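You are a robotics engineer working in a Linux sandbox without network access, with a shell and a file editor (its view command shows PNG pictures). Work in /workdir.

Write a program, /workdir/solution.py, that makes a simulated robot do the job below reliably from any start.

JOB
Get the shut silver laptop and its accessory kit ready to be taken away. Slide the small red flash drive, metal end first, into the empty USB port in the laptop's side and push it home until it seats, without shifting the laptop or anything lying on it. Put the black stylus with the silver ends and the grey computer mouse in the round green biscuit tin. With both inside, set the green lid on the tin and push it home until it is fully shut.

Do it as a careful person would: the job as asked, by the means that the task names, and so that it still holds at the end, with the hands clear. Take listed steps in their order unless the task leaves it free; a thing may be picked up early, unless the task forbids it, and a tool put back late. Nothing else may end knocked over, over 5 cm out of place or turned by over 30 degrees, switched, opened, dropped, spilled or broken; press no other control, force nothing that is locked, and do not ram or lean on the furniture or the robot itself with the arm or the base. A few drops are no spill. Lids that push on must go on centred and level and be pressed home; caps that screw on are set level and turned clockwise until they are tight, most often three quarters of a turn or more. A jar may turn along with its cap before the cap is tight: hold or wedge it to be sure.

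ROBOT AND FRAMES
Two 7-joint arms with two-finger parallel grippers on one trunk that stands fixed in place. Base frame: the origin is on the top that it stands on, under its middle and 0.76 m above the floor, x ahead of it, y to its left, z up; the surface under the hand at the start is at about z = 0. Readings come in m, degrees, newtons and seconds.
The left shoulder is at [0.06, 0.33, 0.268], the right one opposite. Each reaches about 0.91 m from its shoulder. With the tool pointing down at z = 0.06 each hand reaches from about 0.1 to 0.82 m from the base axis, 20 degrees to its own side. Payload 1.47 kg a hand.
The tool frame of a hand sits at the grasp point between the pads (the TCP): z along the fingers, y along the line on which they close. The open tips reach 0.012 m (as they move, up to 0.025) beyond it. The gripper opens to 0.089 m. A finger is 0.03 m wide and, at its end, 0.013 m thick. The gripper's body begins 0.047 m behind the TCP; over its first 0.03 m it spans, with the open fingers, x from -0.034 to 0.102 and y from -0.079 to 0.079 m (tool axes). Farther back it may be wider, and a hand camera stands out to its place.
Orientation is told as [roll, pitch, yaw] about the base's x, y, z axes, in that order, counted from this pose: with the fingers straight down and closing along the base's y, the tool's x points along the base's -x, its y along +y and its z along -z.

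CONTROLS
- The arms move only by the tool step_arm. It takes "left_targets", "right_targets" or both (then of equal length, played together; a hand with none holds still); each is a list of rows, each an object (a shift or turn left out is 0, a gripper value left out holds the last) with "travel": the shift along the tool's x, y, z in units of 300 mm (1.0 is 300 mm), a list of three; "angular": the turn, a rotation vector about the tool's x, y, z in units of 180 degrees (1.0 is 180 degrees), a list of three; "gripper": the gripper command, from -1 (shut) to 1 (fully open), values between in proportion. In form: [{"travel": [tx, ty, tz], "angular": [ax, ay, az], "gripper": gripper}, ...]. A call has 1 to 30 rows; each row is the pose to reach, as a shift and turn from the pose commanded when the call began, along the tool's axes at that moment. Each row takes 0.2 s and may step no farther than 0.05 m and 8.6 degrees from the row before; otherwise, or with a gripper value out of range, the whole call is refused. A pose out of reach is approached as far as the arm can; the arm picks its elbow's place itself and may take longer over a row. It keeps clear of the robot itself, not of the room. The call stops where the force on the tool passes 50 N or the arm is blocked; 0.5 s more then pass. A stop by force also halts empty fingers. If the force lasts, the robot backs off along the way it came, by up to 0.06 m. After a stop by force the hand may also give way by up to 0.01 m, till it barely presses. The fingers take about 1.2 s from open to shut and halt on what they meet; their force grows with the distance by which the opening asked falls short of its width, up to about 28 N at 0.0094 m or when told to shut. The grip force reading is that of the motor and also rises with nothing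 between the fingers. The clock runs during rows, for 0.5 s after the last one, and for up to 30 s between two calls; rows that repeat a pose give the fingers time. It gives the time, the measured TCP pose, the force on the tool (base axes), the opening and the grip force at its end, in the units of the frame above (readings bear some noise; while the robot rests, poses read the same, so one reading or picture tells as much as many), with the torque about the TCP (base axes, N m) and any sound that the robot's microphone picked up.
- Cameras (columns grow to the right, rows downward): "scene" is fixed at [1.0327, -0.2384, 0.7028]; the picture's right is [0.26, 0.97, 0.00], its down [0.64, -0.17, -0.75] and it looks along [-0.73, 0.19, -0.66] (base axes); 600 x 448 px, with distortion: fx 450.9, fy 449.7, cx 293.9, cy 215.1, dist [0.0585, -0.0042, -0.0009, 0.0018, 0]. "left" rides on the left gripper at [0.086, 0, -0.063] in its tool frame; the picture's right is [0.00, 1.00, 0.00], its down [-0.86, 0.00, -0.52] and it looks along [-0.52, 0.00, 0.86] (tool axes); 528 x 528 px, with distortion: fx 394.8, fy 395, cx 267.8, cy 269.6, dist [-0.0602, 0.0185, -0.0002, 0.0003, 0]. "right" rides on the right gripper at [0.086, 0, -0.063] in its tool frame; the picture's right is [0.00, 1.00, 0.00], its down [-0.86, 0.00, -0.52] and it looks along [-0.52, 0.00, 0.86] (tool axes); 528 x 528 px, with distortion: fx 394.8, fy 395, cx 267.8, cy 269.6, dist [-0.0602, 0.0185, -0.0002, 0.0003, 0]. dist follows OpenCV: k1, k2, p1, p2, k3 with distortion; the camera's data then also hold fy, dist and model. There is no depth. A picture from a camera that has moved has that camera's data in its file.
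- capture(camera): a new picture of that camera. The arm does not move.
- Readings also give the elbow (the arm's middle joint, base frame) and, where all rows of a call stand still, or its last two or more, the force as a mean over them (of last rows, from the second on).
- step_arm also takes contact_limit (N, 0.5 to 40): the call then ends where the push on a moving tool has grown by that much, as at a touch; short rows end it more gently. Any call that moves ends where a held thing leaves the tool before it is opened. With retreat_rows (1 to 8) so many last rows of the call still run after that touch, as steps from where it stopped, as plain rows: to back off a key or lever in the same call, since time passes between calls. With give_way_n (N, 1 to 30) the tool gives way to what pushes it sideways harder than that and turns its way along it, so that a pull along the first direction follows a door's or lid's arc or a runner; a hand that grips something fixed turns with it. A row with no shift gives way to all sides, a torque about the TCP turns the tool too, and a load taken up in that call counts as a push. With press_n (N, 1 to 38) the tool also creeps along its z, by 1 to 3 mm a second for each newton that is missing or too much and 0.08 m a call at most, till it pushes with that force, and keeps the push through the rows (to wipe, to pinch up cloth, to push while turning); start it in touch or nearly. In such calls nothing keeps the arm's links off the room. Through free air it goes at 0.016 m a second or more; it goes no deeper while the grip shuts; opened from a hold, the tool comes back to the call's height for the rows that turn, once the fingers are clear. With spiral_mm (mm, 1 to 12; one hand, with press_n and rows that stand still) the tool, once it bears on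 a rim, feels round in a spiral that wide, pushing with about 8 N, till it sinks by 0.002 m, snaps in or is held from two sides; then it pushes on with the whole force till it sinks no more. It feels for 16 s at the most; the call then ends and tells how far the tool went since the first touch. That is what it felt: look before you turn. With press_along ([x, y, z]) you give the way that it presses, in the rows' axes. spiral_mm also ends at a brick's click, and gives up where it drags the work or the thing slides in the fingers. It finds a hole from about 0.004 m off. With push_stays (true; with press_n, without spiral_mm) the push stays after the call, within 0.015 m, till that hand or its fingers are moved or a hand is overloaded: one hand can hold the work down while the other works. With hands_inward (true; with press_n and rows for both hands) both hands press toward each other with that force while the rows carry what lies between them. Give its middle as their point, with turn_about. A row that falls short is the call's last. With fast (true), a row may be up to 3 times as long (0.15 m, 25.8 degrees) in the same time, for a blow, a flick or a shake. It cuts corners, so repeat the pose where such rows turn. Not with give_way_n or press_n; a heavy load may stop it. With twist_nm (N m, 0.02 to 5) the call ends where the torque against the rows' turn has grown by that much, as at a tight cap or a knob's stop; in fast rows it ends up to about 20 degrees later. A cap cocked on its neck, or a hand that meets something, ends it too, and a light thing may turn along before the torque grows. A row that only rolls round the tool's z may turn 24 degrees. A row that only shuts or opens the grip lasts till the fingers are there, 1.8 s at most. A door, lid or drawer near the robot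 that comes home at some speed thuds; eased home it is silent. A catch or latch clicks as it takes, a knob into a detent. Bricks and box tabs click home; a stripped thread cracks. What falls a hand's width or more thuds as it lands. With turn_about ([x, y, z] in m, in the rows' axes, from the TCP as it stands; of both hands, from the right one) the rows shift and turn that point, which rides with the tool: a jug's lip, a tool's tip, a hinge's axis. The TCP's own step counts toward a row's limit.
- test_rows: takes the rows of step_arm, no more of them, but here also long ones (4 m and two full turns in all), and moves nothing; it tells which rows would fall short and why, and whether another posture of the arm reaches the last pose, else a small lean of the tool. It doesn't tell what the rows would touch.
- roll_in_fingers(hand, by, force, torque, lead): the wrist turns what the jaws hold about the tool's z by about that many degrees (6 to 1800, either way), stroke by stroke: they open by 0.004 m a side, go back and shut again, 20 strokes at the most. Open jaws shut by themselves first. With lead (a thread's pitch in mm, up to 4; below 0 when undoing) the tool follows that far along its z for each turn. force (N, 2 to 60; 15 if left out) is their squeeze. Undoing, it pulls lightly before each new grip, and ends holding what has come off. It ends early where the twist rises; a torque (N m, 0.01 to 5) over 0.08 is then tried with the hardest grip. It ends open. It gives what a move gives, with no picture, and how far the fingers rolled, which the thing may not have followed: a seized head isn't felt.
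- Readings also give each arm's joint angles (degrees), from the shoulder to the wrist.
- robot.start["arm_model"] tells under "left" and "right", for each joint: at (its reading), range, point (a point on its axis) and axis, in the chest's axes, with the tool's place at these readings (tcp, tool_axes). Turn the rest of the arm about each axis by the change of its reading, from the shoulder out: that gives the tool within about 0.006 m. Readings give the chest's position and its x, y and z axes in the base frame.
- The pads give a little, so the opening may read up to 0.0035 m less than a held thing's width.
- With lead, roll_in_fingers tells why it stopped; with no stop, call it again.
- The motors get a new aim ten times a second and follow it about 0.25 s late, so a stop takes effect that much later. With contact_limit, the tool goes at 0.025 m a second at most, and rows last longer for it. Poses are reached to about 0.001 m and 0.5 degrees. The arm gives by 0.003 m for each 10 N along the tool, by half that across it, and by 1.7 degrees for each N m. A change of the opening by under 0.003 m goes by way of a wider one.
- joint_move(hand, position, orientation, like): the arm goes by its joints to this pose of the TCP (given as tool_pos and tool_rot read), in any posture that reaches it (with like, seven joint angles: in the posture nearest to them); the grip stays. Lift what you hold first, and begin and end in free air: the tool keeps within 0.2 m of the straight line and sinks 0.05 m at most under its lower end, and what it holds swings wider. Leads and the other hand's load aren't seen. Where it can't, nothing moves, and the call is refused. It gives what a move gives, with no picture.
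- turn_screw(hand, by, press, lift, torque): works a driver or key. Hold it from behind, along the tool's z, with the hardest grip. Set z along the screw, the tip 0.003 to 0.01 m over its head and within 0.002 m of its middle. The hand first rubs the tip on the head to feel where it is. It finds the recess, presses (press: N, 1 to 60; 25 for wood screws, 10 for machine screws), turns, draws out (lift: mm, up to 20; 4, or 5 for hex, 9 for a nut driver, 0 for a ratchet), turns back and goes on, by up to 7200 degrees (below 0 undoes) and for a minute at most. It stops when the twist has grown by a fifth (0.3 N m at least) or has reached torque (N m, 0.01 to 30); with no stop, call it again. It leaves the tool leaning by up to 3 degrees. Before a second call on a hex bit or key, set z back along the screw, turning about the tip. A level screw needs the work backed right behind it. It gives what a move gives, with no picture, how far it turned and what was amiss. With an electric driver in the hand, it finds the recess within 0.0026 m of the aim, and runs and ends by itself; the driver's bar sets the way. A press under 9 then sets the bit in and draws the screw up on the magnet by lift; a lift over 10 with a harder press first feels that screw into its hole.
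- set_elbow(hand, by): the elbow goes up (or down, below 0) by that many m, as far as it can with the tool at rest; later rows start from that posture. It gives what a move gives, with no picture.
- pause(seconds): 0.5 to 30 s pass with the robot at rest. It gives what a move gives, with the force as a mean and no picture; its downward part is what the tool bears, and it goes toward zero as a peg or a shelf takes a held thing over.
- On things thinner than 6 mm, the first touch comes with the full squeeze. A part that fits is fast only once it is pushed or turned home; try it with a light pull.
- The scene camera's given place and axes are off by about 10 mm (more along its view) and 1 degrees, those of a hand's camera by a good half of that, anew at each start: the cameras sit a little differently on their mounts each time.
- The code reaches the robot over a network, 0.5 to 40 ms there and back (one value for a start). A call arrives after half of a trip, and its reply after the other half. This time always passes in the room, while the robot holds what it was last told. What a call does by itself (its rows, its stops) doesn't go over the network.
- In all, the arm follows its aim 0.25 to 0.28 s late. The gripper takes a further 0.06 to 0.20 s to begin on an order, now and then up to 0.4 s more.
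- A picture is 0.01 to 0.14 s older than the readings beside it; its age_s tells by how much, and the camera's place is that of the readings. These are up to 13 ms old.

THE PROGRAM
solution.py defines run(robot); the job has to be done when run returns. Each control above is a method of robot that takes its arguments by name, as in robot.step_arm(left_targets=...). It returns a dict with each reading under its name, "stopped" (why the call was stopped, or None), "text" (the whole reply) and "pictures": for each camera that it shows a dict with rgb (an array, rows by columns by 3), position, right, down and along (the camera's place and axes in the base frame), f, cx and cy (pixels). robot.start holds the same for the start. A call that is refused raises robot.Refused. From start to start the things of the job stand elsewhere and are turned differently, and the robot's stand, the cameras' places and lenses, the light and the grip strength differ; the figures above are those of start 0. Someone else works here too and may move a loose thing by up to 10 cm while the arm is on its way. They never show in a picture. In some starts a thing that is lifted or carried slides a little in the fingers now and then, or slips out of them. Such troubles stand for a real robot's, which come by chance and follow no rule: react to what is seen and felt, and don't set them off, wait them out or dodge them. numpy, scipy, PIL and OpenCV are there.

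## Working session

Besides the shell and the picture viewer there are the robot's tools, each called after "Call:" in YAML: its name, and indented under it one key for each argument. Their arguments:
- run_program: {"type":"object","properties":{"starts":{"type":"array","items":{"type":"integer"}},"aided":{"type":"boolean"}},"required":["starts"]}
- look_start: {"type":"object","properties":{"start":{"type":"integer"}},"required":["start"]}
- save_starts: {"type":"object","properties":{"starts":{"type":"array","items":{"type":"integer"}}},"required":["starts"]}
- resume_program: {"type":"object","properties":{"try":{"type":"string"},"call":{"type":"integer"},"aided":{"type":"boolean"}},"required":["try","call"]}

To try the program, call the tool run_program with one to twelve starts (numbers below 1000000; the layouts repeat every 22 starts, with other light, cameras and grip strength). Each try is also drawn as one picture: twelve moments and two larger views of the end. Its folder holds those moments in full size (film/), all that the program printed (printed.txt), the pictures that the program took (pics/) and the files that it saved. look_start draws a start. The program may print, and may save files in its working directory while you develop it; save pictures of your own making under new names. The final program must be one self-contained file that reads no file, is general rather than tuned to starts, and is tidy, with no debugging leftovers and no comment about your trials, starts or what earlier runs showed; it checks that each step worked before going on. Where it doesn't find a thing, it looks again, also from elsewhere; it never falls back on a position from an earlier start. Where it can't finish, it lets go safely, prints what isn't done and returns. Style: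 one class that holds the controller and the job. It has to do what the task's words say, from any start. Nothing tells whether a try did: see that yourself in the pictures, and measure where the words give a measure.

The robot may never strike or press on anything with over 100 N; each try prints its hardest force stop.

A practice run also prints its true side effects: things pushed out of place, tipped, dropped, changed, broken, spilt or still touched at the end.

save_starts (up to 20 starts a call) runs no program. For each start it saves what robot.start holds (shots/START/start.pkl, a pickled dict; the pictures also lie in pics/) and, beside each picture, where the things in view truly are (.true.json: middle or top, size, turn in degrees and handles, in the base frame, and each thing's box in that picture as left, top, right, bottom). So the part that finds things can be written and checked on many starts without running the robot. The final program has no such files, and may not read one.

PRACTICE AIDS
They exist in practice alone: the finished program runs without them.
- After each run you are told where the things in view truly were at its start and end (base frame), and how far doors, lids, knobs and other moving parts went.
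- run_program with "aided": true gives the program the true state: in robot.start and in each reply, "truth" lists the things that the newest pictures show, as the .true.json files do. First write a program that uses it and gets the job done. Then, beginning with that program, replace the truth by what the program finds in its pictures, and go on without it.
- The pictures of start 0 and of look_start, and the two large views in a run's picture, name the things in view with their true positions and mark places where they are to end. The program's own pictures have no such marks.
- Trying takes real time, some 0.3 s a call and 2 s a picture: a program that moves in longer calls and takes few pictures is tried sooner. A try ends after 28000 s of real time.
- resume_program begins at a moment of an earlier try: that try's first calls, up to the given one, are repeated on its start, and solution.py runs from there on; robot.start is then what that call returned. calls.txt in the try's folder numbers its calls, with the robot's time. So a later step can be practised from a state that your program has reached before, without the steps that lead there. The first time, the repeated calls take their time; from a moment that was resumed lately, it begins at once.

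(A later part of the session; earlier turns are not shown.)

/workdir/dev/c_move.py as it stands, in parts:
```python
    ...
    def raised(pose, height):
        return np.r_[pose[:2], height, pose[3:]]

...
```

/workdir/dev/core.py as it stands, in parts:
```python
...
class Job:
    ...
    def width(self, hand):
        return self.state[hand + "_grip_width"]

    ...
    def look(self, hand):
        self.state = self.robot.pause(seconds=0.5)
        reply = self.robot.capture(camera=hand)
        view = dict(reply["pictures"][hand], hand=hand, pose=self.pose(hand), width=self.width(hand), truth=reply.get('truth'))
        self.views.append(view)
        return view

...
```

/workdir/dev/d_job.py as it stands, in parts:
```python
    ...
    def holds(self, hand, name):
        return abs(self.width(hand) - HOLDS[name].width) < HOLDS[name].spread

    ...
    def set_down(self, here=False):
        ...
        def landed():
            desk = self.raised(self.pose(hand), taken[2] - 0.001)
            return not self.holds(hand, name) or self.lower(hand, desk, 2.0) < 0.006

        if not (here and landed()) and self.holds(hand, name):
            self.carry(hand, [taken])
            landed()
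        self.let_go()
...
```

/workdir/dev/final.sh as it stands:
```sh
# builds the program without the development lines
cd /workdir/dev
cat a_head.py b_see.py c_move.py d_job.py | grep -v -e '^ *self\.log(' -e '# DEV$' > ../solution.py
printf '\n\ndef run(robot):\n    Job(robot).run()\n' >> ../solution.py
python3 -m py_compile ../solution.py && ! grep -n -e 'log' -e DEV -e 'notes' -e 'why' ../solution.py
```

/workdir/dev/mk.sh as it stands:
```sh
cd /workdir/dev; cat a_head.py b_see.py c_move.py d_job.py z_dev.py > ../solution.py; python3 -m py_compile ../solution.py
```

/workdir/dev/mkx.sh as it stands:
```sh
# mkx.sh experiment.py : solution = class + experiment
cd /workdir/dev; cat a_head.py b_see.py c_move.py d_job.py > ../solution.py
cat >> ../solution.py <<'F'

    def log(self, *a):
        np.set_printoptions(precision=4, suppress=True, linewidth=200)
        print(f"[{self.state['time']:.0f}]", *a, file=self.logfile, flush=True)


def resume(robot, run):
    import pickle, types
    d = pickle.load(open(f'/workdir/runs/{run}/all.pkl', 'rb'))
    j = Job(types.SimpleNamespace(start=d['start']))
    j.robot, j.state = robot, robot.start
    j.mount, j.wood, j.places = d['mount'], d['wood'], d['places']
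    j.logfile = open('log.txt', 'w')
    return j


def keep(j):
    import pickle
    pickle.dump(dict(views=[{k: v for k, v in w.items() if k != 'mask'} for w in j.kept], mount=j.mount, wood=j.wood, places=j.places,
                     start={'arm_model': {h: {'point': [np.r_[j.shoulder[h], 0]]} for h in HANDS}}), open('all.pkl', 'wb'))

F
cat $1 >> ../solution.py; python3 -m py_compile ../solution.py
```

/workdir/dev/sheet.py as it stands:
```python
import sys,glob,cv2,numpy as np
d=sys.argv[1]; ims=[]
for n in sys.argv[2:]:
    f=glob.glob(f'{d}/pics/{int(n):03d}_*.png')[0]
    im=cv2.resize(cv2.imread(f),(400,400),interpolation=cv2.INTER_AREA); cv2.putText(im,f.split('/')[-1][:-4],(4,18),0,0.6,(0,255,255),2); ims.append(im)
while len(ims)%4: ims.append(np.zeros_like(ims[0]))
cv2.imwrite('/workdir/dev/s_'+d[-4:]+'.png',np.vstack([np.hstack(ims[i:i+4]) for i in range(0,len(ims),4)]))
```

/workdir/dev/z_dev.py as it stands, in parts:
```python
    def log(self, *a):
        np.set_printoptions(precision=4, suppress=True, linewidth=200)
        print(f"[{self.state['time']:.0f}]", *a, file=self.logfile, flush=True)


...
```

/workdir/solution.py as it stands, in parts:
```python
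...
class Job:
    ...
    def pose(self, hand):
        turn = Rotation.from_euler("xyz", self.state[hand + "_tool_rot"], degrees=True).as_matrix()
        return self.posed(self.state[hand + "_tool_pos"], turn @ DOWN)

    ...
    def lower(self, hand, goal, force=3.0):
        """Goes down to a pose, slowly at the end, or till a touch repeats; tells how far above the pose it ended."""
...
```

```bash
cd /workdir && cat dev/a_head.py && cat dev/c_move.py
```

```text
"""Plugs the flash drive into the laptop, packs stylus and mouse into the tin and shuts the tin.

A pose of a hand is [x, y, z, yaw, pitch, roll] in m and degrees; at yaw 0 the fingers point down with the
camera behind them on the robot's side, and a positive pitch raises the camera. The place of a thing on the
desk is [x, y, yaw of its long axis].
"""
from collections import namedtuple
from contextlib import suppress
from itertools import combinations, product

import cv2
import numpy as np
from scipy import ndimage
from scipy.optimize import differential_evolution, least_squares
from scipy.spatial.transform import Rotation

HANDS = ("left", "right")
OTHER = {"left": "right", "right": "left"}
SIDE = {"left": 1, "right": -1}
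DOWN = np.diag([-1.0, 1.0, -1.0])
UP = np.array([0.0, 0.0, 1.0])
OPEN = 0.0888

# Heights of the TCP for moves by the joints, for carrying, and for the look before going down.
CRUISE, CARRY, LOW = 0.27, 0.165, 0.145

PORT_HEIGHT = 0.0093
PLUG_LENGTH = 0.012
TIN_FLOOR = 0.004
LID_TOP = 0.017
LID_RISE = 0.071
COLUMN_RADIUS = 0.095
POST_RADIUS = 0.075

# A thing's outline (half length, half width, corner radius, heights of its lower and upper edge), the tones that
# fill it, that must not surround it and that end at its edge, the cell size of the search and the score it needs.
Shape = namedtuple("Shape", "length width corner low high fill surround edge cell sure")
SHAPES = {
    "tin": Shape(0.0978, 0.0978, 0.0978, 0.0845, 0.0845, "grey", "grey", "grey", 0.004, 0.15),
    "lid": Shape(0.0995, 0.0995, 0.0995, 0.0055, 0.0155, "green", "green", "green", 0.004, 0.2),
    "laptop": Shape(0.1625, 0.1135, 0.01, 0.007, 0.014, "neutral", "any", "neutral", 0.005, 0.2),
    "mouse": Shape(0.056, 0.0315, 0.03, 0.01, 0.02, "grey", "any", "grey", 0.005, 0.4),
    "stylus": Shape(0.061, 0.0047, 0.002, 0.0045, 0.0045, "black", "any", "neutral", 0.002, 0.36),
    "drive": Shape(0.020, 0.0075, 0.001, 0.001, 0.007, "red", "any", "red", 0.002, 0.36),
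}
THINGS = tuple(SHAPES)
SHAPES["plugged drive"] = SHAPES["drive"]._replace(low=0.0068, high=0.0128)
SHAPES["shut lid"] = SHAPES["lid"]._replace(low=0.0055 + LID_RISE, high=0.0155 + LID_RISE)

# How a thing is taken: opening on the way down, opening when held and how much that may differ (the stylus has a
# clip), height of the lowest fingertip corner, and the shifts along it, turns from its axis, pitches and rolls of
# the hand that will do, the preferred one first.
Hold = namedtuple("Hold", "opening width spread height shifts turns pitches rolls")
HOLDS = {
    "drive": Hold(0.032, 0.015, 0.0028, -0.001, [-0.013], [0], [0], [0]),
    "stylus": Hold(0.026, 0.0095, 0.005, 0.0, [0, 0.018, -0.018, 0.034, -0.034], [0, 180], [12, 0, 25, -15, 38],
                   [0, 7, -7]),
    "mouse": Hold(0.084, 0.062, 0.0085, 0.0025, [0, 0.012, -0.012], [0, 180, 15, -15, 165, 195], [12, 0, 25, -12, 35],
                  [0, 10, -10]),
    "lid": Hold(0.046, 0.021, 0.0035, 0.019, [0], range(0, 360, 30), [0, -12, 12, -24], [0]),
}

# What is being carried: by which hand, its name, and the pose at which it was taken.
Load = namedtuple("Load", "hand name taken")


class Job:
    def __init__(self, robot):
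        self.robot = robot
        self.state = robot.start
        self.shoulder = {h: np.array(robot.start["arm_model"][h]["point"][0][:2]) for h in HANDS}
        self.mount = {h: np.zeros(6) for h in HANDS}
        self.wood = {}
        self.views = []
        self.places = {}
        self.load = None
        self.snapped = False
        self.tin_drawn = False
        self.packed = np.zeros((0, 3))

    # ---------------------------------------------------------------- geometry

    @staticmethod
    def wrap(angle, period=360.0):
        return (angle + period / 2) % period - period / 2

    @staticmethod
    def axes(pose):
        """The tool's axes in the base frame, as columns."""
        return DOWN @ Rotation.from_euler("ZYX", np.asarray(pose[3:]) * [-1, 1, 1], degrees=True).as_matrix()

    @staticmethod
    def posed(position, axes):
        """The pose that has these tool axes."""
        return np.r_[position, Rotation.from_matrix(DOWN @ axes).as_euler("ZYX", degrees=True) * [-1, 1, 1]]

    @staticmethod
    def flat(yaw):
        """Level axes that are turned by yaw, as rows."""
        return Rotation.from_euler("z", -yaw, degrees=True).as_matrix()

    def spot(self, place, local):
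        """Base coordinates of points that are given along, across and above a place."""
        return np.asarray(local) @ self.flat(place[2]) + [place[0], place[1], 0.0]

    @staticmethod
    def outside(shape, along, across):
        """Signed distance from a shape's outline."""
        a = np.abs(along) - shape.length + shape.corner
        b = np.abs(across) - shape.width + shape.corner
        return np.hypot(np.maximum(a, 0), np.maximum(b, 0)) + np.minimum(np.maximum(a, b), 0) - shape.corner

    @staticmethod
    def outline(shape, count=160):
        """Evenly spaced points on a shape's outline, and their outward normals."""
        angle = np.radians(np.arange(361.0) + 0.01)
        normal = np.column_stack([np.cos(angle), np.sin(angle)])
        ring = np.sign(normal) * [shape.length - shape.corner, shape.width - shape.corner] + shape.corner * normal
        run = np.r_[0, np.cumsum(np.linalg.norm(np.diff(ring, axis=0), axis=1))]
        at = np.linspace(0, run[-1], count, endpoint=False)
        angle = np.interp(at, run, angle)
        return (np.column_stack([np.interp(at, run, ring[:, 0]), np.interp(at, run, ring[:, 1]), 0 * at]),
                np.column_stack([np.cos(angle), np.sin(angle), 0 * at]))

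    @staticmethod
    def tip(width):
        """How far the fingertips reach beyond the TCP at an opening."""
        return np.sqrt(0.055 ** 2 - (width / 2 - 0.009) ** 2) - 0.0296

    def gripper(self, width):
        """The hand at an opening as boxes in the tool frame, the four of the fingers first."""
        pad, tip = width / 2, self.tip(width)
        boxes = []
        for side in (1, -1):
            boxes.append([(-0.015, 0.015), (side * pad, side * (pad + 0.013)), (tip - 0.035, tip)])
            boxes.append([(-0.017, 0.017), (side * pad, side * (pad + 0.032)), (-0.047, tip - 0.035)])
        span = max(0.055, pad + 0.0345)
        return boxes + [[(-0.034, 0.034), (-span, span), (-0.077, -0.047)],
                        [(0.034, 0.102), (-0.023, 0.023), (-0.095, -0.047)],
                        [(-0.06, 0.04), (-0.06, 0.06), (-0.15, -0.077)]]

    def hull(self, width, margin=0.0):
        """Points through the hand at an opening, in the tool frame."""
        spans = ([np.linspace(min(s) - margin, max(s) + margin, int(np.ptp(s) / 0.02) + 2) for s in box]
                 for box in self.gripper(width))
        return np.concatenate([list(product(*span)) for span in spans])

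    @staticmethod
    def tin_gap(points):
        """How far points that are counted from the tin's foot lie outside its wall and above its rim."""
        return np.linalg.norm(points[..., :2], axis=-1) - SHAPES["tin"].length, points[..., 2] - SHAPES["tin"].high

    # ---------------------------------------------------------------- moving

    def pose(self, hand):
        turn = Rotation.from_euler("xyz", self.state[hand + "_tool_rot"], degrees=True).as_matrix()
        return self.posed(self.state[hand + "_tool_pos"], turn @ DOWN)

    def width(self, hand):
        return self.state[hand + "_grip_width"]

    @staticmethod
    def raised(pose, height):
        return np.r_[pose[:2], height, pose[3:]]

    def polar(self, hand, point):
        """Distance and bearing of a point from a hand's shoulder."""
        dx, dy = point[:2] - self.shoulder[hand]
        return np.hypot(dx, dy), np.degrees(np.arctan2(dy, dx))

    def twist(self, hand, pose):
        """The roll of the wrist at a pose when the elbow is straight up."""
        return self.wrap(self.polar(hand, pose)[1] - pose[3] + 180.0)

    def stretch(self, hand, point):
        """How awkward a point is for an arm: too near to its shoulder, too far from it, or beside the other arm."""
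        radius, clearance = self.polar(hand, point)[0], self.polar(OTHER[hand], point)[0]
        return abs(radius - 0.42) + max(20 * (0.23 - radius), 12 * (radius - 0.63), 12 * (0.245 - clearance), 0)

    def strain(self, hand, pose):
        """How far a pose is from those that the arm reaches with ease."""
        twist = abs(self.twist(hand, pose))
        return self.stretch(hand, pose[:3] - 0.25 * self.axes(pose)[:, 2]) + twist / 900 + max(twist - 160, 0) / 30

    def intrusion(self, points):
        """How deep points lie in the room that is kept free round the arms' columns and the post between them."""
        uprights = [(column, COLUMN_RADIUS + 0.01) for column in self.shoulder.values()] + [(np.zeros(2), POST_RADIUS)]
        return max(max(radius - np.linalg.norm(points[:, :2] - axis, axis=1).min(), 0) for axis, radius in uprights)

    def divide(self, start, path, step, turn):
        poses = []
        for end in path:
            gap = end - start
            count = int(np.ceil(max(np.linalg.norm(gap[:3]) / step, np.linalg.norm(gap[3:]) / turn, 1)))
            poses += [start + gap * (k + 1) / count for k in range(count)]
            start = end
        return poses

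    def rows(self, hand, poses):
        here = self.pose(hand)
        axes, turn, rows = self.axes(here), np.zeros(3), []
        for pose in poses:
            short = Rotation.from_matrix(axes.T @ self.axes(pose)).as_rotvec() / np.pi
            long = short * (1 - 2 / max(np.linalg.norm(short), 1e-9))
            turn = long if np.linalg.norm(long - turn) < np.linalg.norm(short - turn) else short
            rows.append({"travel": ((pose[:3] - here[:3]) @ axes / 0.3).tolist(), "angular": turn.tolist()})
        return rows

    def step(self, hand, rows, **options):
        self.state = self.robot.step_arm(**{hand + "_targets": rows}, **options)
        self.snapped |= "snap" in str(self.state.get("heard"))

    def nearest(self, hand, pose):
        """The same pose, with its yaw counted the short way from the hand's."""
        yaw = self.pose(hand)[3]
        return np.r_[pose[:3], yaw + self.wrap(pose[3] - yaw), pose[4:]]

    def reaches(self, hand, path, any_posture=False):
        poses = path if any_posture else self.divide(self.pose(hand), path, 0.2, 45.0)
        try:
            text = self.robot.test_rows(**{hand + "_targets": self.rows(hand, poses)})["text"]
        except self.robot.Refused:
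            return False
        return "every row is in reach" in text or (any_posture and "another posture of the arm reaches" in text)

    def follow(self, hand, path, step=0.03, **options):
        """Moves along a path; False if the hand was stopped or fell short."""
        poses = self.divide(self.pose(hand), path, step, 7.0)
        while poses:
            lead_in = self.divide(self.pose(hand), [self.nearest(hand, poses[0])], 0.045, 8.0)
            self.step(hand, self.rows(hand, lead_in + poses[1:24]), **options)
            poses = poses[24:]
            if self.state["stopped"] or "out of reach" in self.state["text"]:
                self.log('  stop', hand, self.pose(hand), str(self.state["stopped"])[:90], self.state.get('heard'))
                return False
        return True

    def move(self, hand, pose, step=0.03, **options):
        return self.follow(hand, [self.nearest(hand, pose)], step, **options)

    def rise(self, hand):
        """Lifts a hand straight up, and then toward its shoulder if the arm is too short for that."""
        if self.pose(hand)[2] < CRUISE - 0.005 and not self.move(hand, self.raised(self.pose(hand), CRUISE)):
            pose = self.raised(self.pose(hand), CRUISE)
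            radius = self.polar(hand, pose)[0]
            if not self.state["stopped"] and radius > 0.55:
                pose[:2] += (self.shoulder[hand] - pose[:2]) * 0.1 / radius
            self.move(hand, pose)

    def grip(self, hand, width):
        if width == 0 or abs(self.width(hand) - width) > 0.003:
            self.step(hand, [{"gripper": float(np.clip(2 * width / OPEN - 1, -1, 1))}] * 3)

    def aloof(self, hand, pose):
        """A pose drawn back from the other arm's shoulder, which a move by the joints might graze."""
        lack = max(0.3 - self.polar(OTHER[hand], pose)[0], 0)
        return pose + 0.7 * lack * np.array([1, SIDE[hand], 0, 0, 0, 0])

    def swing(self, hand, pose):
        """Goes by the joints, high over the desk, to the plainest posture for a pose."""
        self.rise(hand)
        start, end, side = self.aloof(hand, self.pose(hand)), self.aloof(hand, pose), SIDE[hand]
        if not np.allclose(start, self.pose(hand)):
            self.move(hand, start)
        like = [-side * self.polar(hand, end)[1], -10.0, 0.0, 110.0, 0.0, 80.0, -side * self.twist(hand, end)]
        turn = Rotation.from_matrix(self.axes(end) @ DOWN).as_euler("xyz", degrees=True)
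        try:
            self.state = self.robot.joint_move(hand=hand, position=end[:3].tolist(), orientation=turn.tolist(),
                                               like=[float(angle) for angle in like])
        except self.robot.Refused:
            self.log('  swing refused', hand, pose)
            return False
        if self.state["stopped"]: self.log('SWING STOPPED blocked', hand, pose, self.pose(hand))  # DEV
        if self.state["stopped"] or np.allclose(end, pose):
            return not self.state["stopped"]
        return self.reaches(hand, [self.nearest(hand, pose)]) and self.move(hand, pose)

    def park(self, hand):
        """Turns an arm out to its own side, where it is in nobody's way."""
        (x, y), side = self.shoulder[hand], SIDE[hand]
        rest = np.array([x + 0.06, y + side * 0.44, 0.34, -side * 95.0, 0, 0])
        if np.linalg.norm(self.pose(hand)[:3] - rest[:3]) > 0.02 and not self.swing(hand, rest):
            self.swing(hand, np.array([x + 0.36, y, 0.34, 180.0, 0, 0]))
            self.swing(hand, rest)

    def hover(self, hand, pose):
        """Brings a hand to a high pose with the other one out of the way."""
        self.park(OTHER[hand])
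        if self.swing(hand, pose):
            return True
        x, y = self.shoulder[hand]
        return (self.reaches(hand, [pose], any_posture=True)
                and self.swing(hand, np.array([x + 0.36, y, 0.34, 180.0, 0, 0])) and self.swing(hand, pose))

    def ways(self, hand, goal, height):
        """Paths to over a goal at a height, round the arm's own foot, one for each way that the wrist can turn."""
        start = self.raised(self.pose(hand), height)
        (near, bearing), (far, heading) = self.polar(hand, start), self.polar(hand, goal)
        sweep = self.wrap(heading - bearing)
        joint = -SIDE[hand] * self.state[hand + "_joint angles"][6]
        twist = joint + self.wrap(self.twist(hand, start) - joint) + sweep
        turns = [self.wrap(goal[3] - start[3]) + full for full in (0, -360, 360)]
        for turn in sorted((t for t in turns if abs(twist - t) < 215), key=lambda t: abs(twist - t) + 0.15 * abs(t)):
            end = np.r_[goal[:2], height, start[3] + turn, goal[4:]]
            shares = np.linspace(0, 1, int(abs(sweep) // 15) + 2)
            way = start + shares[:, None] * (end - start)
            angles = np.radians(bearing + shares * sweep)
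            way[:, :2] = self.shoulder[hand] + ((near + shares * (far - near)) * [np.cos(angles), np.sin(angles)]).T
            yield list(way)

    def carry(self, hand, goals, height=CARRY):
        """Carries what is held to over the first goal that the hand can then go down to, and returns that goal."""
        for goal in goals:
            for way in self.ways(hand, goal, height):
                if self.reaches(hand, way + [self.raised(way[-1], goal[2])]):
                    return goal if self.follow(hand, way) else None
        for goal in goals:
            if (self.reaches(hand, [goal], any_posture=True) and self.hover(hand, self.raised(goal, CRUISE))
                    and self.reaches(hand, [self.nearest(hand, goal)])):
                return goal if self.move(hand, self.raised(goal, height)) else None
        return None

    def lower(self, hand, goal, force=3.0):
        """Goes down to a pose, slowly at the end, or till a touch repeats; tells how far above the pose it ended."""
        left = self.pose(hand)[2] - goal[2]
        for _ in range(4):
            if left < 0.012 or self.move(hand, self.raised(goal, goal[2] + 0.008), contact_limit=force):
                self.move(hand, goal, 0.0015, contact_limit=force)
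            before, left = left, self.pose(hand)[2] - goal[2]
            if left < 0.004 or before - left < 0.003:
                break
        return left

    def press(self, hand, way, force, **options):
        """Pushes along a way in the base frame till the hand goes no farther."""
        self.step(hand, [{}] * 8, press_n=force, press_along=(way @ self.axes(self.pose(hand))).tolist(), **options)
        self.log(' pressed', self.pose(hand), self.state.get("heard"), str(self.state["stopped"])[30:80], [v for k, v in self.state.items() if 'went' in k or k == hand + '_mean force'])

    # ---------------------------------------------------------------- looking

    def look(self, hand):
        self.state = self.robot.pause(seconds=0.5)
        picture = self.robot.capture(camera=hand)["pictures"][hand]
        self.views.append(dict(picture, hand=hand, pose=self.pose(hand), width=self.width(hand)))
        self.kept = getattr(self, 'kept', []) + self.views[-1:]  # DEV
        return self.views[-1]

    def survey(self):
        """Looks over the desk with both hands from places all round; these views replace all earlier ones."""
        stations = [(0.40, 0.25, 0.30, 85, 10, 0), (0.33, 0.13, 0.34, 180, 0, 0), (0.60, 0.12, 0.34, 170, 20, 0),
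                    (0.42, 0.26, 0.27, 180, 10, 18), (0.42, 0.24, 0.27, 265, 0, -15), (0.60, 0.42, 0.36, 190, 20, 0),
                    (0.38, 0.52, 0.34, 180, 5, 0)]
        self.views = []
        for hand in sorted(HANDS, key=lambda h: -abs(self.pose(h)[1])):
            side = SIDE[hand]
            if self.width(hand) < OPEN - 0.005:
                self.rise(hand)
                self.grip(hand, OPEN)
            for x, y, z, yaw, pitch, roll in stations:
                if self.hover(hand, np.array([x, side * y, z, -side * yaw, pitch, side * roll])):
                    self.look(hand)
        return self.views[:]

    def vantages(self, place):
        """Hands and poses from which a camera looks steeply down on a place, the easiest first."""
        options = []
        for hand, twist, pitch in product(HANDS, range(-120, 121, 40), (24, 12, 0)):
            pose = np.array([0, 0, 0.3, self.polar(hand, place)[1] + 180.0 - twist, pitch, 0])
            lens, ray = np.array([[0.086, 0, -0.063], [-0.42, 0, 0.91]]) @ self.axes(pose).T
            pose[:2] = place[:2] - (lens - ray * (pose[2] + lens[2]) / ray[2])[:2]
            options.append((self.strain(hand, pose) - pitch / 100, hand, pose))
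        return [option[1:] for option in sorted(options, key=lambda option: option[0])]

    def inspect(self, name):
        """Looks for a thing from above its last place, and then once more from another side."""
        tried = []
        for hand, pose in self.vantages(self.places[name])[:12]:
            if len(tried) < 2 and all(abs(self.wrap(pose[3] - yaw)) > 60 for yaw in tried) and self.hover(hand, pose):
                self.grip(hand, OPEN)
                if self.locate(name, [self.look(hand)], self.places[name]):
                    return True
                tried.append(pose[3])
        return False

    def find(self, name):
        """Finds a thing afresh, where it last was or else anywhere on the desk, and returns the views that did."""
        if name in self.places and self.inspect(name):
            return self.views[-1:]
        if self.locate(name, self.survey()):
            return self.views[:]
        raise RuntimeError(f"the {name} was not found")
```

```bash
cd /workdir && sed -n 330,520p dev/d_job.py; grep -n "def drive_in_hand" -A32 dev/b_see.py
```

```text
            if goal is None or not self.holds(hand, name):
                return False
            self.move(hand, self.raised(goal, self.pose(hand)[2] + 0.008))
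            on_rim = self.lower(hand, self.raised(goal, goal[2] + 0.006)) > 0.003
            self.log('lid lowered', self.pose(hand) - self.nearest(hand, goal), self.snapped)
            self.press(hand, -UP, 14.0, **({"spiral_mm": spiral} if on_rim else {}))
            self.log('lid pushed', self.pose(hand) - self.nearest(hand, goal), self.snapped)
            if self.snapped:
                return True
            if self.pose(hand)[2] < goal[2] + 0.005:
                goal[:2] = self.pose(hand)[:2]
        return self.pose(hand)[2] < goal[2] + 0.005

    def press_home(self, hand):
        """Presses the lid with the tips of the open fingers, whose height then tells whether it is fully shut."""
        self.grip(hand, HOLDS["lid"].opening)
        pose = self.pose(hand)
        home = self.raised(pose, LID_RISE + LID_TOP - (self.hull(self.width(hand)) @ self.axes(pose)[2]).min())
        if self.lower(hand, home) < 0.005:
            self.log('lid felt', self.pose(hand)[2] - home[2])
            self.press(hand, -UP, 16.0)
        self.log('lid pressed', self.pose(hand)[2] - home[2])
        if self.pose(hand)[2] - home[2] < (0.003 if self.snapped else 0.001):
            return True
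        self.move(hand, self.raised(self.pose(hand), self.pose(hand)[2] + 0.003))
        self.grip(hand, 0.0)
        return False

    def tilted_grasps(self, height, tilt):
        """Hands and poses for taking a lid that lies at a height and tilt, and each pose as it is for a level lid."""
        hold, foot, options = HOLDS["lid"], np.r_[self.places["lid"][:2], 0.0], []
        for turn, pitch in product(range(0, 360, 15), hold.pitches):
            level = self.grasp("lid", (0, turn, pitch, 0))
            pose = self.posed(foot + height * UP + tilt @ (level[:3] - foot), tilt @ self.axes(level))
            points = pose[:3] + self.hull(hold.opening) @ self.axes(pose).T
            cost = 40 * self.intrusion(points) + abs(pitch) / 40 + abs(pose[5]) / 12
            options += [(cost + self.strain(hand, pose), hand, pose, level) for hand in HANDS]
        return [option[1:] for option in sorted(options, key=lambda option: option[0])]

    def retake_lid(self, home):
        """Grips a lid that has fallen onto something, as if it had been taken at its home place on the desk.

        False if it lies flat on the desk or is not seen, which leaves it to be picked up in the usual way.
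        """
        for _ in range(3):
            height, tilt = self.fallen_lid(self.survey())
            if height is None or height < 0.005:
                return False
            for hand, pose, level in self.tilted_grasps(height, tilt)[:60]:
                if self.poise(hand, pose, HOLDS["lid"].opening):
                    self.log('retake', hand, pose, level, np.round(self.state[hand + "_joint angles"]))
                    self.move(hand, self.raised(pose, pose[2] + 0.06))
                    self.lower(hand, pose, 2.0)
                    self.grip(hand, 0.0)
                    self.log(' closed', self.width(hand), self.pose(hand) - self.nearest(hand, pose))
                    if self.holds(hand, "lid"):
                        level[:2] += (home - self.places["lid"])[:2]
                        self.places["lid"], self.load = home, Load(hand, "lid", level)
                        return True
                    self.grip(hand, HOLDS["lid"].opening)
                    break
        raise RuntimeError("the fallen lid could not be picked up")

    def shut_tin(self):
        self.pick("lid", self.places["tin"])
        for _ in range(6):
            hand, home = self.load.hand, self.places["lid"]
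            on_tin = np.linalg.norm(self.pose(hand)[:2] - self.places["tin"][:2]) < 0.02
            if (on_tin and self.press_home(hand)) or (self.seat_lid() and self.press_home(hand)):
                self.places["shut lid"] = self.places["tin"]
                return self.let_go()
            self.set_down()
            if not self.retake_lid(home):
                self.find("tin")
                self.pick("lid", self.places["tin"])
        raise RuntimeError("the lid would not shut")

    # ---------------------------------------------------------------- the job

    def prepare(self):
        views = self.survey()
        self.calibrate()
        for name in THINGS:
            if not self.locate(name, views):
                self.find(name)

    def review(self):
        """Looks from above at the lid and the drive, which must have stayed where they were put."""
        for name in ("shut lid", "plugged drive"):
            place = self.places[name]
            if not self.inspect(name) or np.linalg.norm(self.places[name][:2] - place[:2]) > 0.01:
                raise RuntimeError(f"the {name} is not seen in its place")
            self.log('review', name, (self.places[name] - place) * [1000, 1000, 1])

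    def run(self):
        steps = [("find the things", self.prepare),
                 ("plug in the flash drive", self.plug_in),
                 ("put the stylus in the tin", lambda: self.stow("stylus")),
                 ("put the mouse in the tin", lambda: self.stow("mouse")),
                 ("shut the tin", self.shut_tin),
                 ("confirm the result", self.review)]
        for number, (_, step) in enumerate(steps):
            try:
                step()
            except (RuntimeError, ValueError, self.robot.Refused) as trouble:
                self.log('TROUBLE', trouble)
                print(f"Stopped because {trouble}. Not done: {', '.join(what for what, _ in steps[number:])}.")
                with suppress(self.robot.Refused):
                    if self.load:
                        self.set_down()
                    for hand in HANDS:
                        self.rise(hand)
                return
        print("The drive is plugged in, and the tin is shut with the stylus and the mouse inside.")
249:    def drive_in_hand(self, view, front):
250-        """How far ahead and aside of a point in the tool frame the held drive's red body ends; NaN if not seen."""
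251-        axes, half = self.axes(view["pose"]), SHAPES["drive"].width
252-        unmasked = dict(view, mask=np.True_)
253-
254-        def edge(offset, normal, span):
255-            line = front + offset + np.linspace(-0.003, 0.003, 9)[:, None] * np.cross(normal, UP)
256-            shifts = self.edges(unmasked, view["pose"][:3] + line @ axes.T, np.tile(axes @ normal, (9, 1)), span, "red")
257-            return np.nanmedian(shifts[0]) if np.isfinite(shifts[0]).any() else np.nan
258-
259-        sides = [edge([0.005, sign * half, 0], [0, sign, 0], 0.0025) for sign in (1, -1)]
260-        return edge([0, 0, 0], [-1, 0, 0], 0.007), (sides[0] - sides[1]) / 2
261-
262-    def in_tin(self, name, view):
263-        """Whether a thing's outline shows on the smooth floor of the tin; if so, the room it takes is noted."""
264-        shape, cell = SHAPES[name], 0.001
265-        offsets = np.moveaxis(np.mgrid[-100:101, -100:101], 0, -1) * cell
266-        floor = np.insert(offsets + self.places["tin"][:2], 2, TIN_FLOOR + shape.low, axis=2)
267-        slope = ndimage.gaussian_gradient_magnitude(np.log(self.colours(view, floor).sum(axis=0)), 1.0)
268-        marks = (slope > (0.07 if name == "stylus" else 0.045)) & (np.linalg.norm(offsets, axis=2) < 0.088)
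269-        marks = ndimage.binary_dilation(marks, iterations=2) * 1.0
270-        found = []
271-        for yaw in np.arange(0.0, 180.0, 4.0):
272-            ring = np.abs(self.outside(shape, *np.moveaxis(offsets @ self.flat(yaw)[:2, :2].T, -1, 0))) < cell
273-            share = self.cover(marks, ring)
274-            found.append((share.max(), [*offsets.reshape(-1, 2)[share.argmax()], yaw]))
275-        share, place = max(found)
276-        self.log('in tin', name, round(share, 2), np.array(place))
277-        if share > 0.8:
278-            self.packed = self.spot(place, self.outline(shape, 24)[0])
279-        return share > 0.8
```

```bash
cd /workdir && sed -n 216,250p runs/053_start1135/calls.txt | awk '{printf "%s:%s:%s  ", $1,$2,$4} END {print ""}'; echo; sed -n 130,200p runs/053_start1142/calls.txt | awk '{printf "%s:%s:%s  ", $1,$2,$4} END {print ""}'; python3 dev/sheet.py runs/053_start1142 138 159 163 170 182 195 217 256
```

```text
216:312.1:step_arm  217:313.4:step_arm  218:314.5:pause  219:314.5:capture  220:316.2:step_arm  221:316.2:test_rows  222:317.5:step_arm  223:319.4:joint_move  224:319.4:test_rows  225:320.7:step_arm  226:320.7:test_rows  227:322.4:step_arm  228:323.4:pause  229:323.4:capture  230:328.5:step_arm  231:330.2:step_arm  232:331.2:pause  233:331.2:capture  234:333.3:step_arm  235:333.4:test_rows  236:337.9:step_arm  237:338.8:step_arm  238:339.8:pause  239:339.8:capture  240:340.6:step_arm  241:345.4:step_arm  242:347.2:step_arm  243:348.5:step_arm  244:350.6:step_arm  245:353.7:joint_move  246:358.2:joint_move  247:358.2:test_rows  248:358.9:step_arm  249:359.9:pause  250:359.9:capture  

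130:203.3:test_rows  131:205.6:step_arm  132:206.6:pause  133:206.6:capture  134:211.8:step_arm  135:213.7:step_arm  136:214.8:pause  137:214.8:capture  138:216.8:step_arm  139:217.0:test_rows  140:220.5:step_arm  141:221.3:step_arm  142:222.3:pause  143:222.3:capture  144:223.1:step_arm  145:227.3:step_arm  146:229.2:step_arm  147:230.8:step_arm  148:232.9:step_arm  149:236.7:joint_move  150:240.6:joint_move  151:242.7:step_arm  152:243.8:pause  153:243.8:capture  154:247.7:joint_move  155:250.7:joint_move  156:252.6:step_arm  157:253.6:pause  158:253.6:capture  159:255.6:step_arm  160:255.6:test_rows  161:260.1:joint_move  162:260.1:test_rows  163:261.6:step_arm  164:262.6:pause  165:262.7:capture  166:267.7:step_arm  167:269.7:step_arm  168:270.7:pause  169:270.7:capture  170:272.5:step_arm  171:272.6:test_rows  172:278.0:step_arm  173:279.7:step_arm  174:280.4:step_arm  175:281.5:pause  176:281.5:capture  177:282.4:step_arm  178:287.2:step_arm  179:289.1:step_arm  180:290.7:step_arm  181:293.0:step_arm  182:297.8:joint_move  183:301.3:joint_move  184:302.3:pause  185:302.3:capture  186:306.2:joint_move  187:309.8:joint_move  188:309.8:test_rows  189:311.5:step_arm  190:313.1:step_arm  191:314.1:pause  192:314.1:capture  193:315.2:step_arm  194:318.8:joint_move  195:320.8:step_arm  196:320.8:test_rows  197:323.2:joint_move  198:323.2:test_rows  199:324.8:step_arm  200:325.8:pause  
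```

View /workdir/dev/s_1142.png

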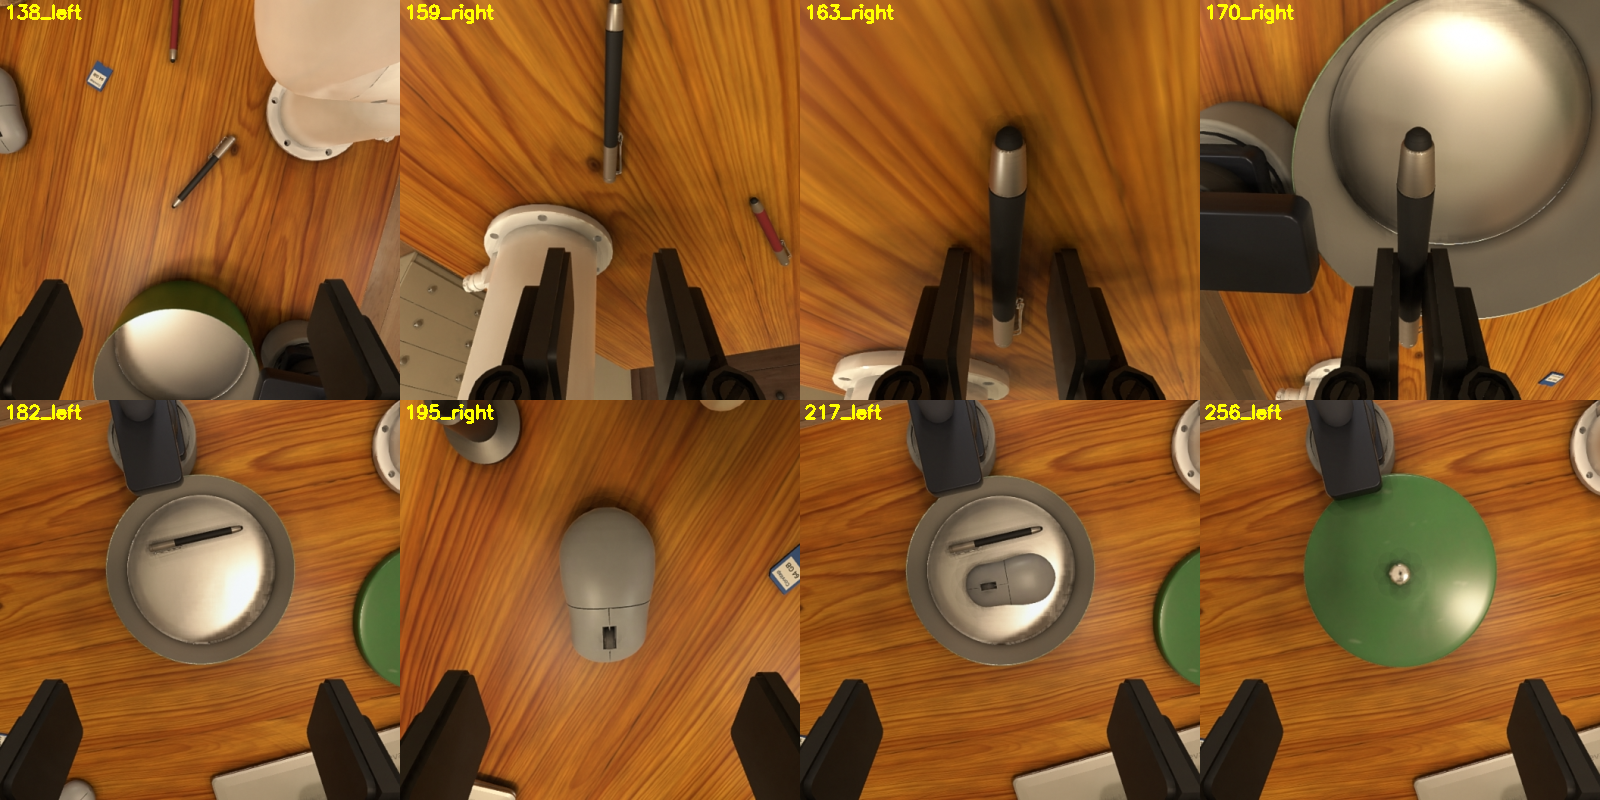

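```bash
cd /workdir && cp solution.py dev/final_053.py && python3 - <<'E'
p='/workdir/dev/d_job.py'; s=open(p).read()
s=s.replace("""            return not self.holds(hand, name) or self.lower(hand, desk, 2.0) < 0.006

        if not (here and landed()) and self.holds(hand, name):
""","""            return not self.holds(hand, name) or self.lower(hand, desk, 2.0) < 0.006

        if not (here and landed()) and self.holds(hand, name):
            self.log('carry back', self.pose(hand)[2] - taken[2] + 0.001)
""")
open(p,'w').write(s)
E
sh dev/mk.sh
```

```text
(no output)
```

Call:
run_program:
  starts: [1138]

```text
start 1138: the program ran to its end; ended at 429 s after 278 calls; force stops 0; side effects: none; picture: runs/054_start1138/film.png
truly, at the start (base frame, m): stylus middle [0.205, -0.243, 0.005], turned -177.0 degrees; tin top [0.253, 0.037, 0.004], turned -31.0 degrees; computer mouse middle [0.299, -0.156, 0.019], turned 105.0 degrees; biscuit tin middle [0.253, 0.037, 0.043], turned -31.0 degrees; kitchen scale tare button middle [0.503, 0.135, 0.06], slid to -0.0 (shut 0.0, open 0.002); kitchen scale middle [0.589, 0.19, 0.053], turned -90.0 degrees; laptop lid middle [0.548, 0.15, 0.014], turned to -0.0 degrees (shut 0.0, open 105.0); notebook middle [0.59, 0.19, 0.037], turned 0.0 degrees; laptop middle [0.55, 0.15, 0.007], turned -85.0 degrees; notebook middle [0.59, 0.19, 0.025], turned 0.0 degrees; flash drive middle [0.486, -0.12, 0.004], turned -90.0 degrees; memory card middle [0.625, -0.002, 0.009], turned 5.0 degrees; lid middle [0.28, 0.31, 0.017], turned -90.0 degrees; memory card middle [0.342, -0.315, 0.001], turned -20.0 degrees; stylus stand middle [0.575, -0.31, 0.025], turned -90.0 degrees; mug middle [0.48, -0.41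, 0.053], turned 115.0 degrees
truly, at the end (base frame, m): biscuit tin middle [0.253, 0.037, 0.043], turned -31.0 degrees; memory card middle [0.625, -0.002, 0.009], turned 5.0 degrees; flash drive middle [0.654, -0.018, 0.009], turned 5.0 degrees; kitchen scale tare button middle [0.503, 0.135, 0.06], slid to -0.0 (shut 0.0, open 0.002); kitchen scale middle [0.589, 0.19, 0.053], turned -90.0 degrees; folded glasses middle [0.228, 0.87, 0.021], turned -86.0 degrees; laptop lid middle [0.548, 0.15, 0.014], turned to -0.0 degrees (shut 0.0, open 105.0); notebook middle [0.59, 0.19, 0.037], turned 0.0 degrees; laptop middle [0.55, 0.15, 0.007], turned -85.0 degrees; notebook middle [0.59, 0.19, 0.025], turned 0.0 degrees; pencil middle [0.669, -0.344, 0.089], turned -9.0 degrees; marker pen middle [0.697, -0.333, 0.072], turned 37.0 degrees; power bank middle [0.315, 0.77, 0.012], turned -90.0 degrees; stylus stand middle [0.575, -0.31, 0.025], turned -90.0 degrees; pen middle [0.683, -0.372, 0.075], turned 49.0 degrees; pen pot middle [0.7, -0.35, 0.049], turned -70.0 degrees
truly, parts that move: kitchen scale tare button slides from 0 (shut) to 2 (open) mm: -0 at the start, -0 to -0 on the way, -0 at the end; laptop lid turns from 0 (shut) to 105 (open) degrees: -0 at the start, -0 to -0 on the way, -0 at the end; kitchen timer dial turns from 0 (shut) to 355 (open) degrees: 0 at the start, 0 to 0 on the way, 0 at the end
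The drive is plugged in, and the tin is shut with the stylus and the mouse inside.
```

```bash
cd /workdir && grep -n -e 'at port' -e 'carry back' -e 'set down' -e depth -e closed -e stop runs/054_start1138/log.txt | cut -c1-200 | head -40
```

```text
13:[108]   stop right [ 0.4669 -0.1198  0.0251  0.1     0.      0.    ] stopped in row 6 (right hand): the force on the tool changed by as much as was asked; the  None
16:[111]  closed drive 0.0152 [ 0.467  -0.1196  0.0255  0.1     0.      0.4   ]
17:[130] at port: slide 0.04772266714202376 -2.9346568548755885 aside 0.08636679282559775 [ 0.0003  0.0006  0.0006  0.3034 -0.2     0.1   ]
18:[130] set down drive True 0.0147
19:[132]   stop right [ 0.6579 -0.0621  0.028  95.3    -0.2     0.1   ] stopped in row 5 (right hand): the force on the tool changed by as much as was asked; the  None
26:[159]  closed drive 0.0152 [ 0.659  -0.0619  0.0253 95.8     0.      0.    ]
27:[163] at port: slide 0.12166366664575935 -0.2801735960330824 aside -0.25533492238722844 [-0.0001  0.0015 -0.0006  0.2034  0.1     0.    ]
30:[170] depth 0.010919172597600953 [ 0.6521 -0.0036 94.9966]
35:[202]   stop right [ 0.2173 -0.2402  0.0292  3.2    25.1    -0.3   ] stopped in row 6 (right hand): the force on the tool changed by as much as was asked; the  None
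38:[205]  closed stylus 0.0094 [ 0.2173 -0.2401  0.0292  3.     25.2     0.2   ]
50:[258]  closed mouse 0.0629 [   0.2978   -0.1549    0.0255 -167.7      12.1      -0.1   ]
53:[271]   stop right [  0.2595   0.0247   0.0298 162.3     12.2     -0.1   ] stopped in row 6 (right hand): the force on the tool changed by as much as was asked; the  None
61:[305]  closed lid 0.0212 [  0.2801   0.3112   0.0439 179.9      0.1      0.4   ]
62:[307]   stop left [  0.2877   0.2889   0.1738 179.9      0.1      0.3   ] stopped in row 8 (left hand): the held thing left the tool; the commanded pose is now the  None
63:[307] set down lid False 0.0
70:[395]  closed lid 0.0215 [   0.2777    0.3201    0.0435 -179.9      -0.1       0.    ]
74:[409]   stop left [   0.2533    0.0365    0.1128 -179.9      -0.1       0.    ] stopped in row 2 (left hand): the force on the tool changed by as much as was asked; the c None
```

```bash
cd /workdir && cat > dev/x40.py <<'E'

def run(robot):
    import pickle, types
    j = resume(robot, '054_start1138')
    pose = j.pose('right')
    print('pose', pose.round(4), 'width', j.width('right'))
    j.look('right')
    desk = j.raised(pose, 0.0255 - 0.001)
    print('left over the desk', j.lower('right', desk, 2.0), j.state['stopped'])
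    j.look('right')
E
sh dev/mkx.sh /workdir/dev/x40.py
```

```text
(no output)
```

Call:
resume_program:
  try: "053_start1138"
  call: 113

```text
start 1138: the program ran to its end; ended at 207 s after 5 calls; force stops 0; side effects: spare drive is still touched; picture: runs/055_start1138/film.png
truly, at the start (base frame, m): stylus middle [0.205, -0.243, 0.005], turned -177.0 degrees; tin top [0.253, 0.037, 0.004], turned -31.0 degrees; computer mouse middle [0.299, -0.156, 0.019], turned 105.0 degrees; biscuit tin middle [0.253, 0.037, 0.043], turned -31.0 degrees; kitchen scale tare button middle [0.503, 0.135, 0.06], slid to -0.0 (shut 0.0, open 0.002); kitchen scale middle [0.589, 0.19, 0.053], turned -90.0 degrees; laptop lid middle [0.548, 0.15, 0.014], turned to -0.0 degrees (shut 0.0, open 105.0); notebook middle [0.59, 0.19, 0.037], turned 0.0 degrees; laptop middle [0.55, 0.15, 0.007], turned -85.0 degrees; notebook middle [0.59, 0.19, 0.025], turned 0.0 degrees; flash drive middle [0.486, -0.12, 0.004], turned -90.0 degrees; memory card middle [0.625, -0.002, 0.009], turned 5.0 degrees; lid middle [0.28, 0.31, 0.017], turned -90.0 degrees; memory card middle [0.342, -0.315, 0.001], turned -20.0 degrees; stylus stand middle [0.575, -0.31, 0.025], turned -90.0 degrees; mug middle [0.48, -0.41, 0.053], turned 115.0 degrees
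truly, at the end (base frame, m): tin top [0.253, 0.037, 0.004], turned -31.0 degrees; computer mouse middle [0.299, -0.156, 0.019], turned 105.0 degrees; biscuit tin middle [0.253, 0.037, 0.043], turned -31.0 degrees; flash drive middle [0.657, -0.046, 0.005], turned 5.0 degrees; memory card middle [0.625, -0.002, 0.009], turned 5.0 degrees; laptop middle [0.55, 0.15, 0.007], turned -85.0 degrees; laptop lid middle [0.548, 0.15, 0.014], turned to -0.0 degrees (shut 0.0, open 105.0); kitchen scale tare button middle [0.503, 0.135, 0.06], slid to -0.0 (shut 0.0, open 0.002); stylus stand middle [0.575, -0.31, 0.025], turned -90.0 degrees; notebook middle [0.59, 0.19, 0.025], turned 0.0 degrees; notebook middle [0.59, 0.19, 0.037], turned 0.0 degrees; kitchen scale middle [0.589, 0.19, 0.053], turned -90.0 degrees; marker pen middle [0.697, -0.333, 0.072], turned 37.0 degrees; pencil middle [0.669, -0.344, 0.089], turned -9.0 degrees; pen pot middle [0.7, -0.35, 0.049], turned -70.0 degrees; pen middle [0.683, -0.372, 0.075], turned 49.0 degrees
truly, parts that move: kitchen scale tare button slides from 0 (shut) to 2 (open) mm: -0 at the start, -0 to -0 on the way, -0 at the end; laptop lid turns from 0 (shut) to 105 (open) degrees: -0 at the start, -0 to -0 on the way, -0 at the end
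pose [ 6.58e-01 -6.44e-02  3.20e-02  9.50e+01  1.00e-01  2.00e-01] width 0.0149
left over the desk 0.006500000000000002 stopped in row 3 (right hand): the force on the tool changed by as much as was asked; the commanded pose now lies on the row's line, as far along as the tool got
```

```bash
cd /workdir && python3 - <<'E'
p='/workdir/dev/d_job.py'; s=open(p).read()
assert s.count("self.lower(hand, desk, 2.0) < 0.006")==1
s=s.replace("self.lower(hand, desk, 2.0) < 0.006","self.lower(hand, desk, 2.0) < 0.009")
open(p,'w').write(s)
E
sh dev/final.sh; diff solution.py dev/final_053.py
```

```text
195:        tint, cool, light = np.log(green / red * wood[0] / wood[1]), blue / green, green / wood[1]
348:        """Fits the lid to the green in the views however it lies, notes its place and gives its height and axes."""
374:        shade = np.log(self.colours(view, grid).sum(axis=0))
412:        slope = ndimage.gaussian_gradient_magnitude(np.log(self.colours(view, floor).sum(axis=0)), 1.0)
801:        """Opens the fingers a little, notes where the load is left and lifts the hand clear."""
814c814
<             return not self.holds(hand, name) or self.lower(hand, desk, 2.0) < 0.009
---
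>             return not self.holds(hand, name) or self.lower(hand, desk, 2.0) < 0.006
```

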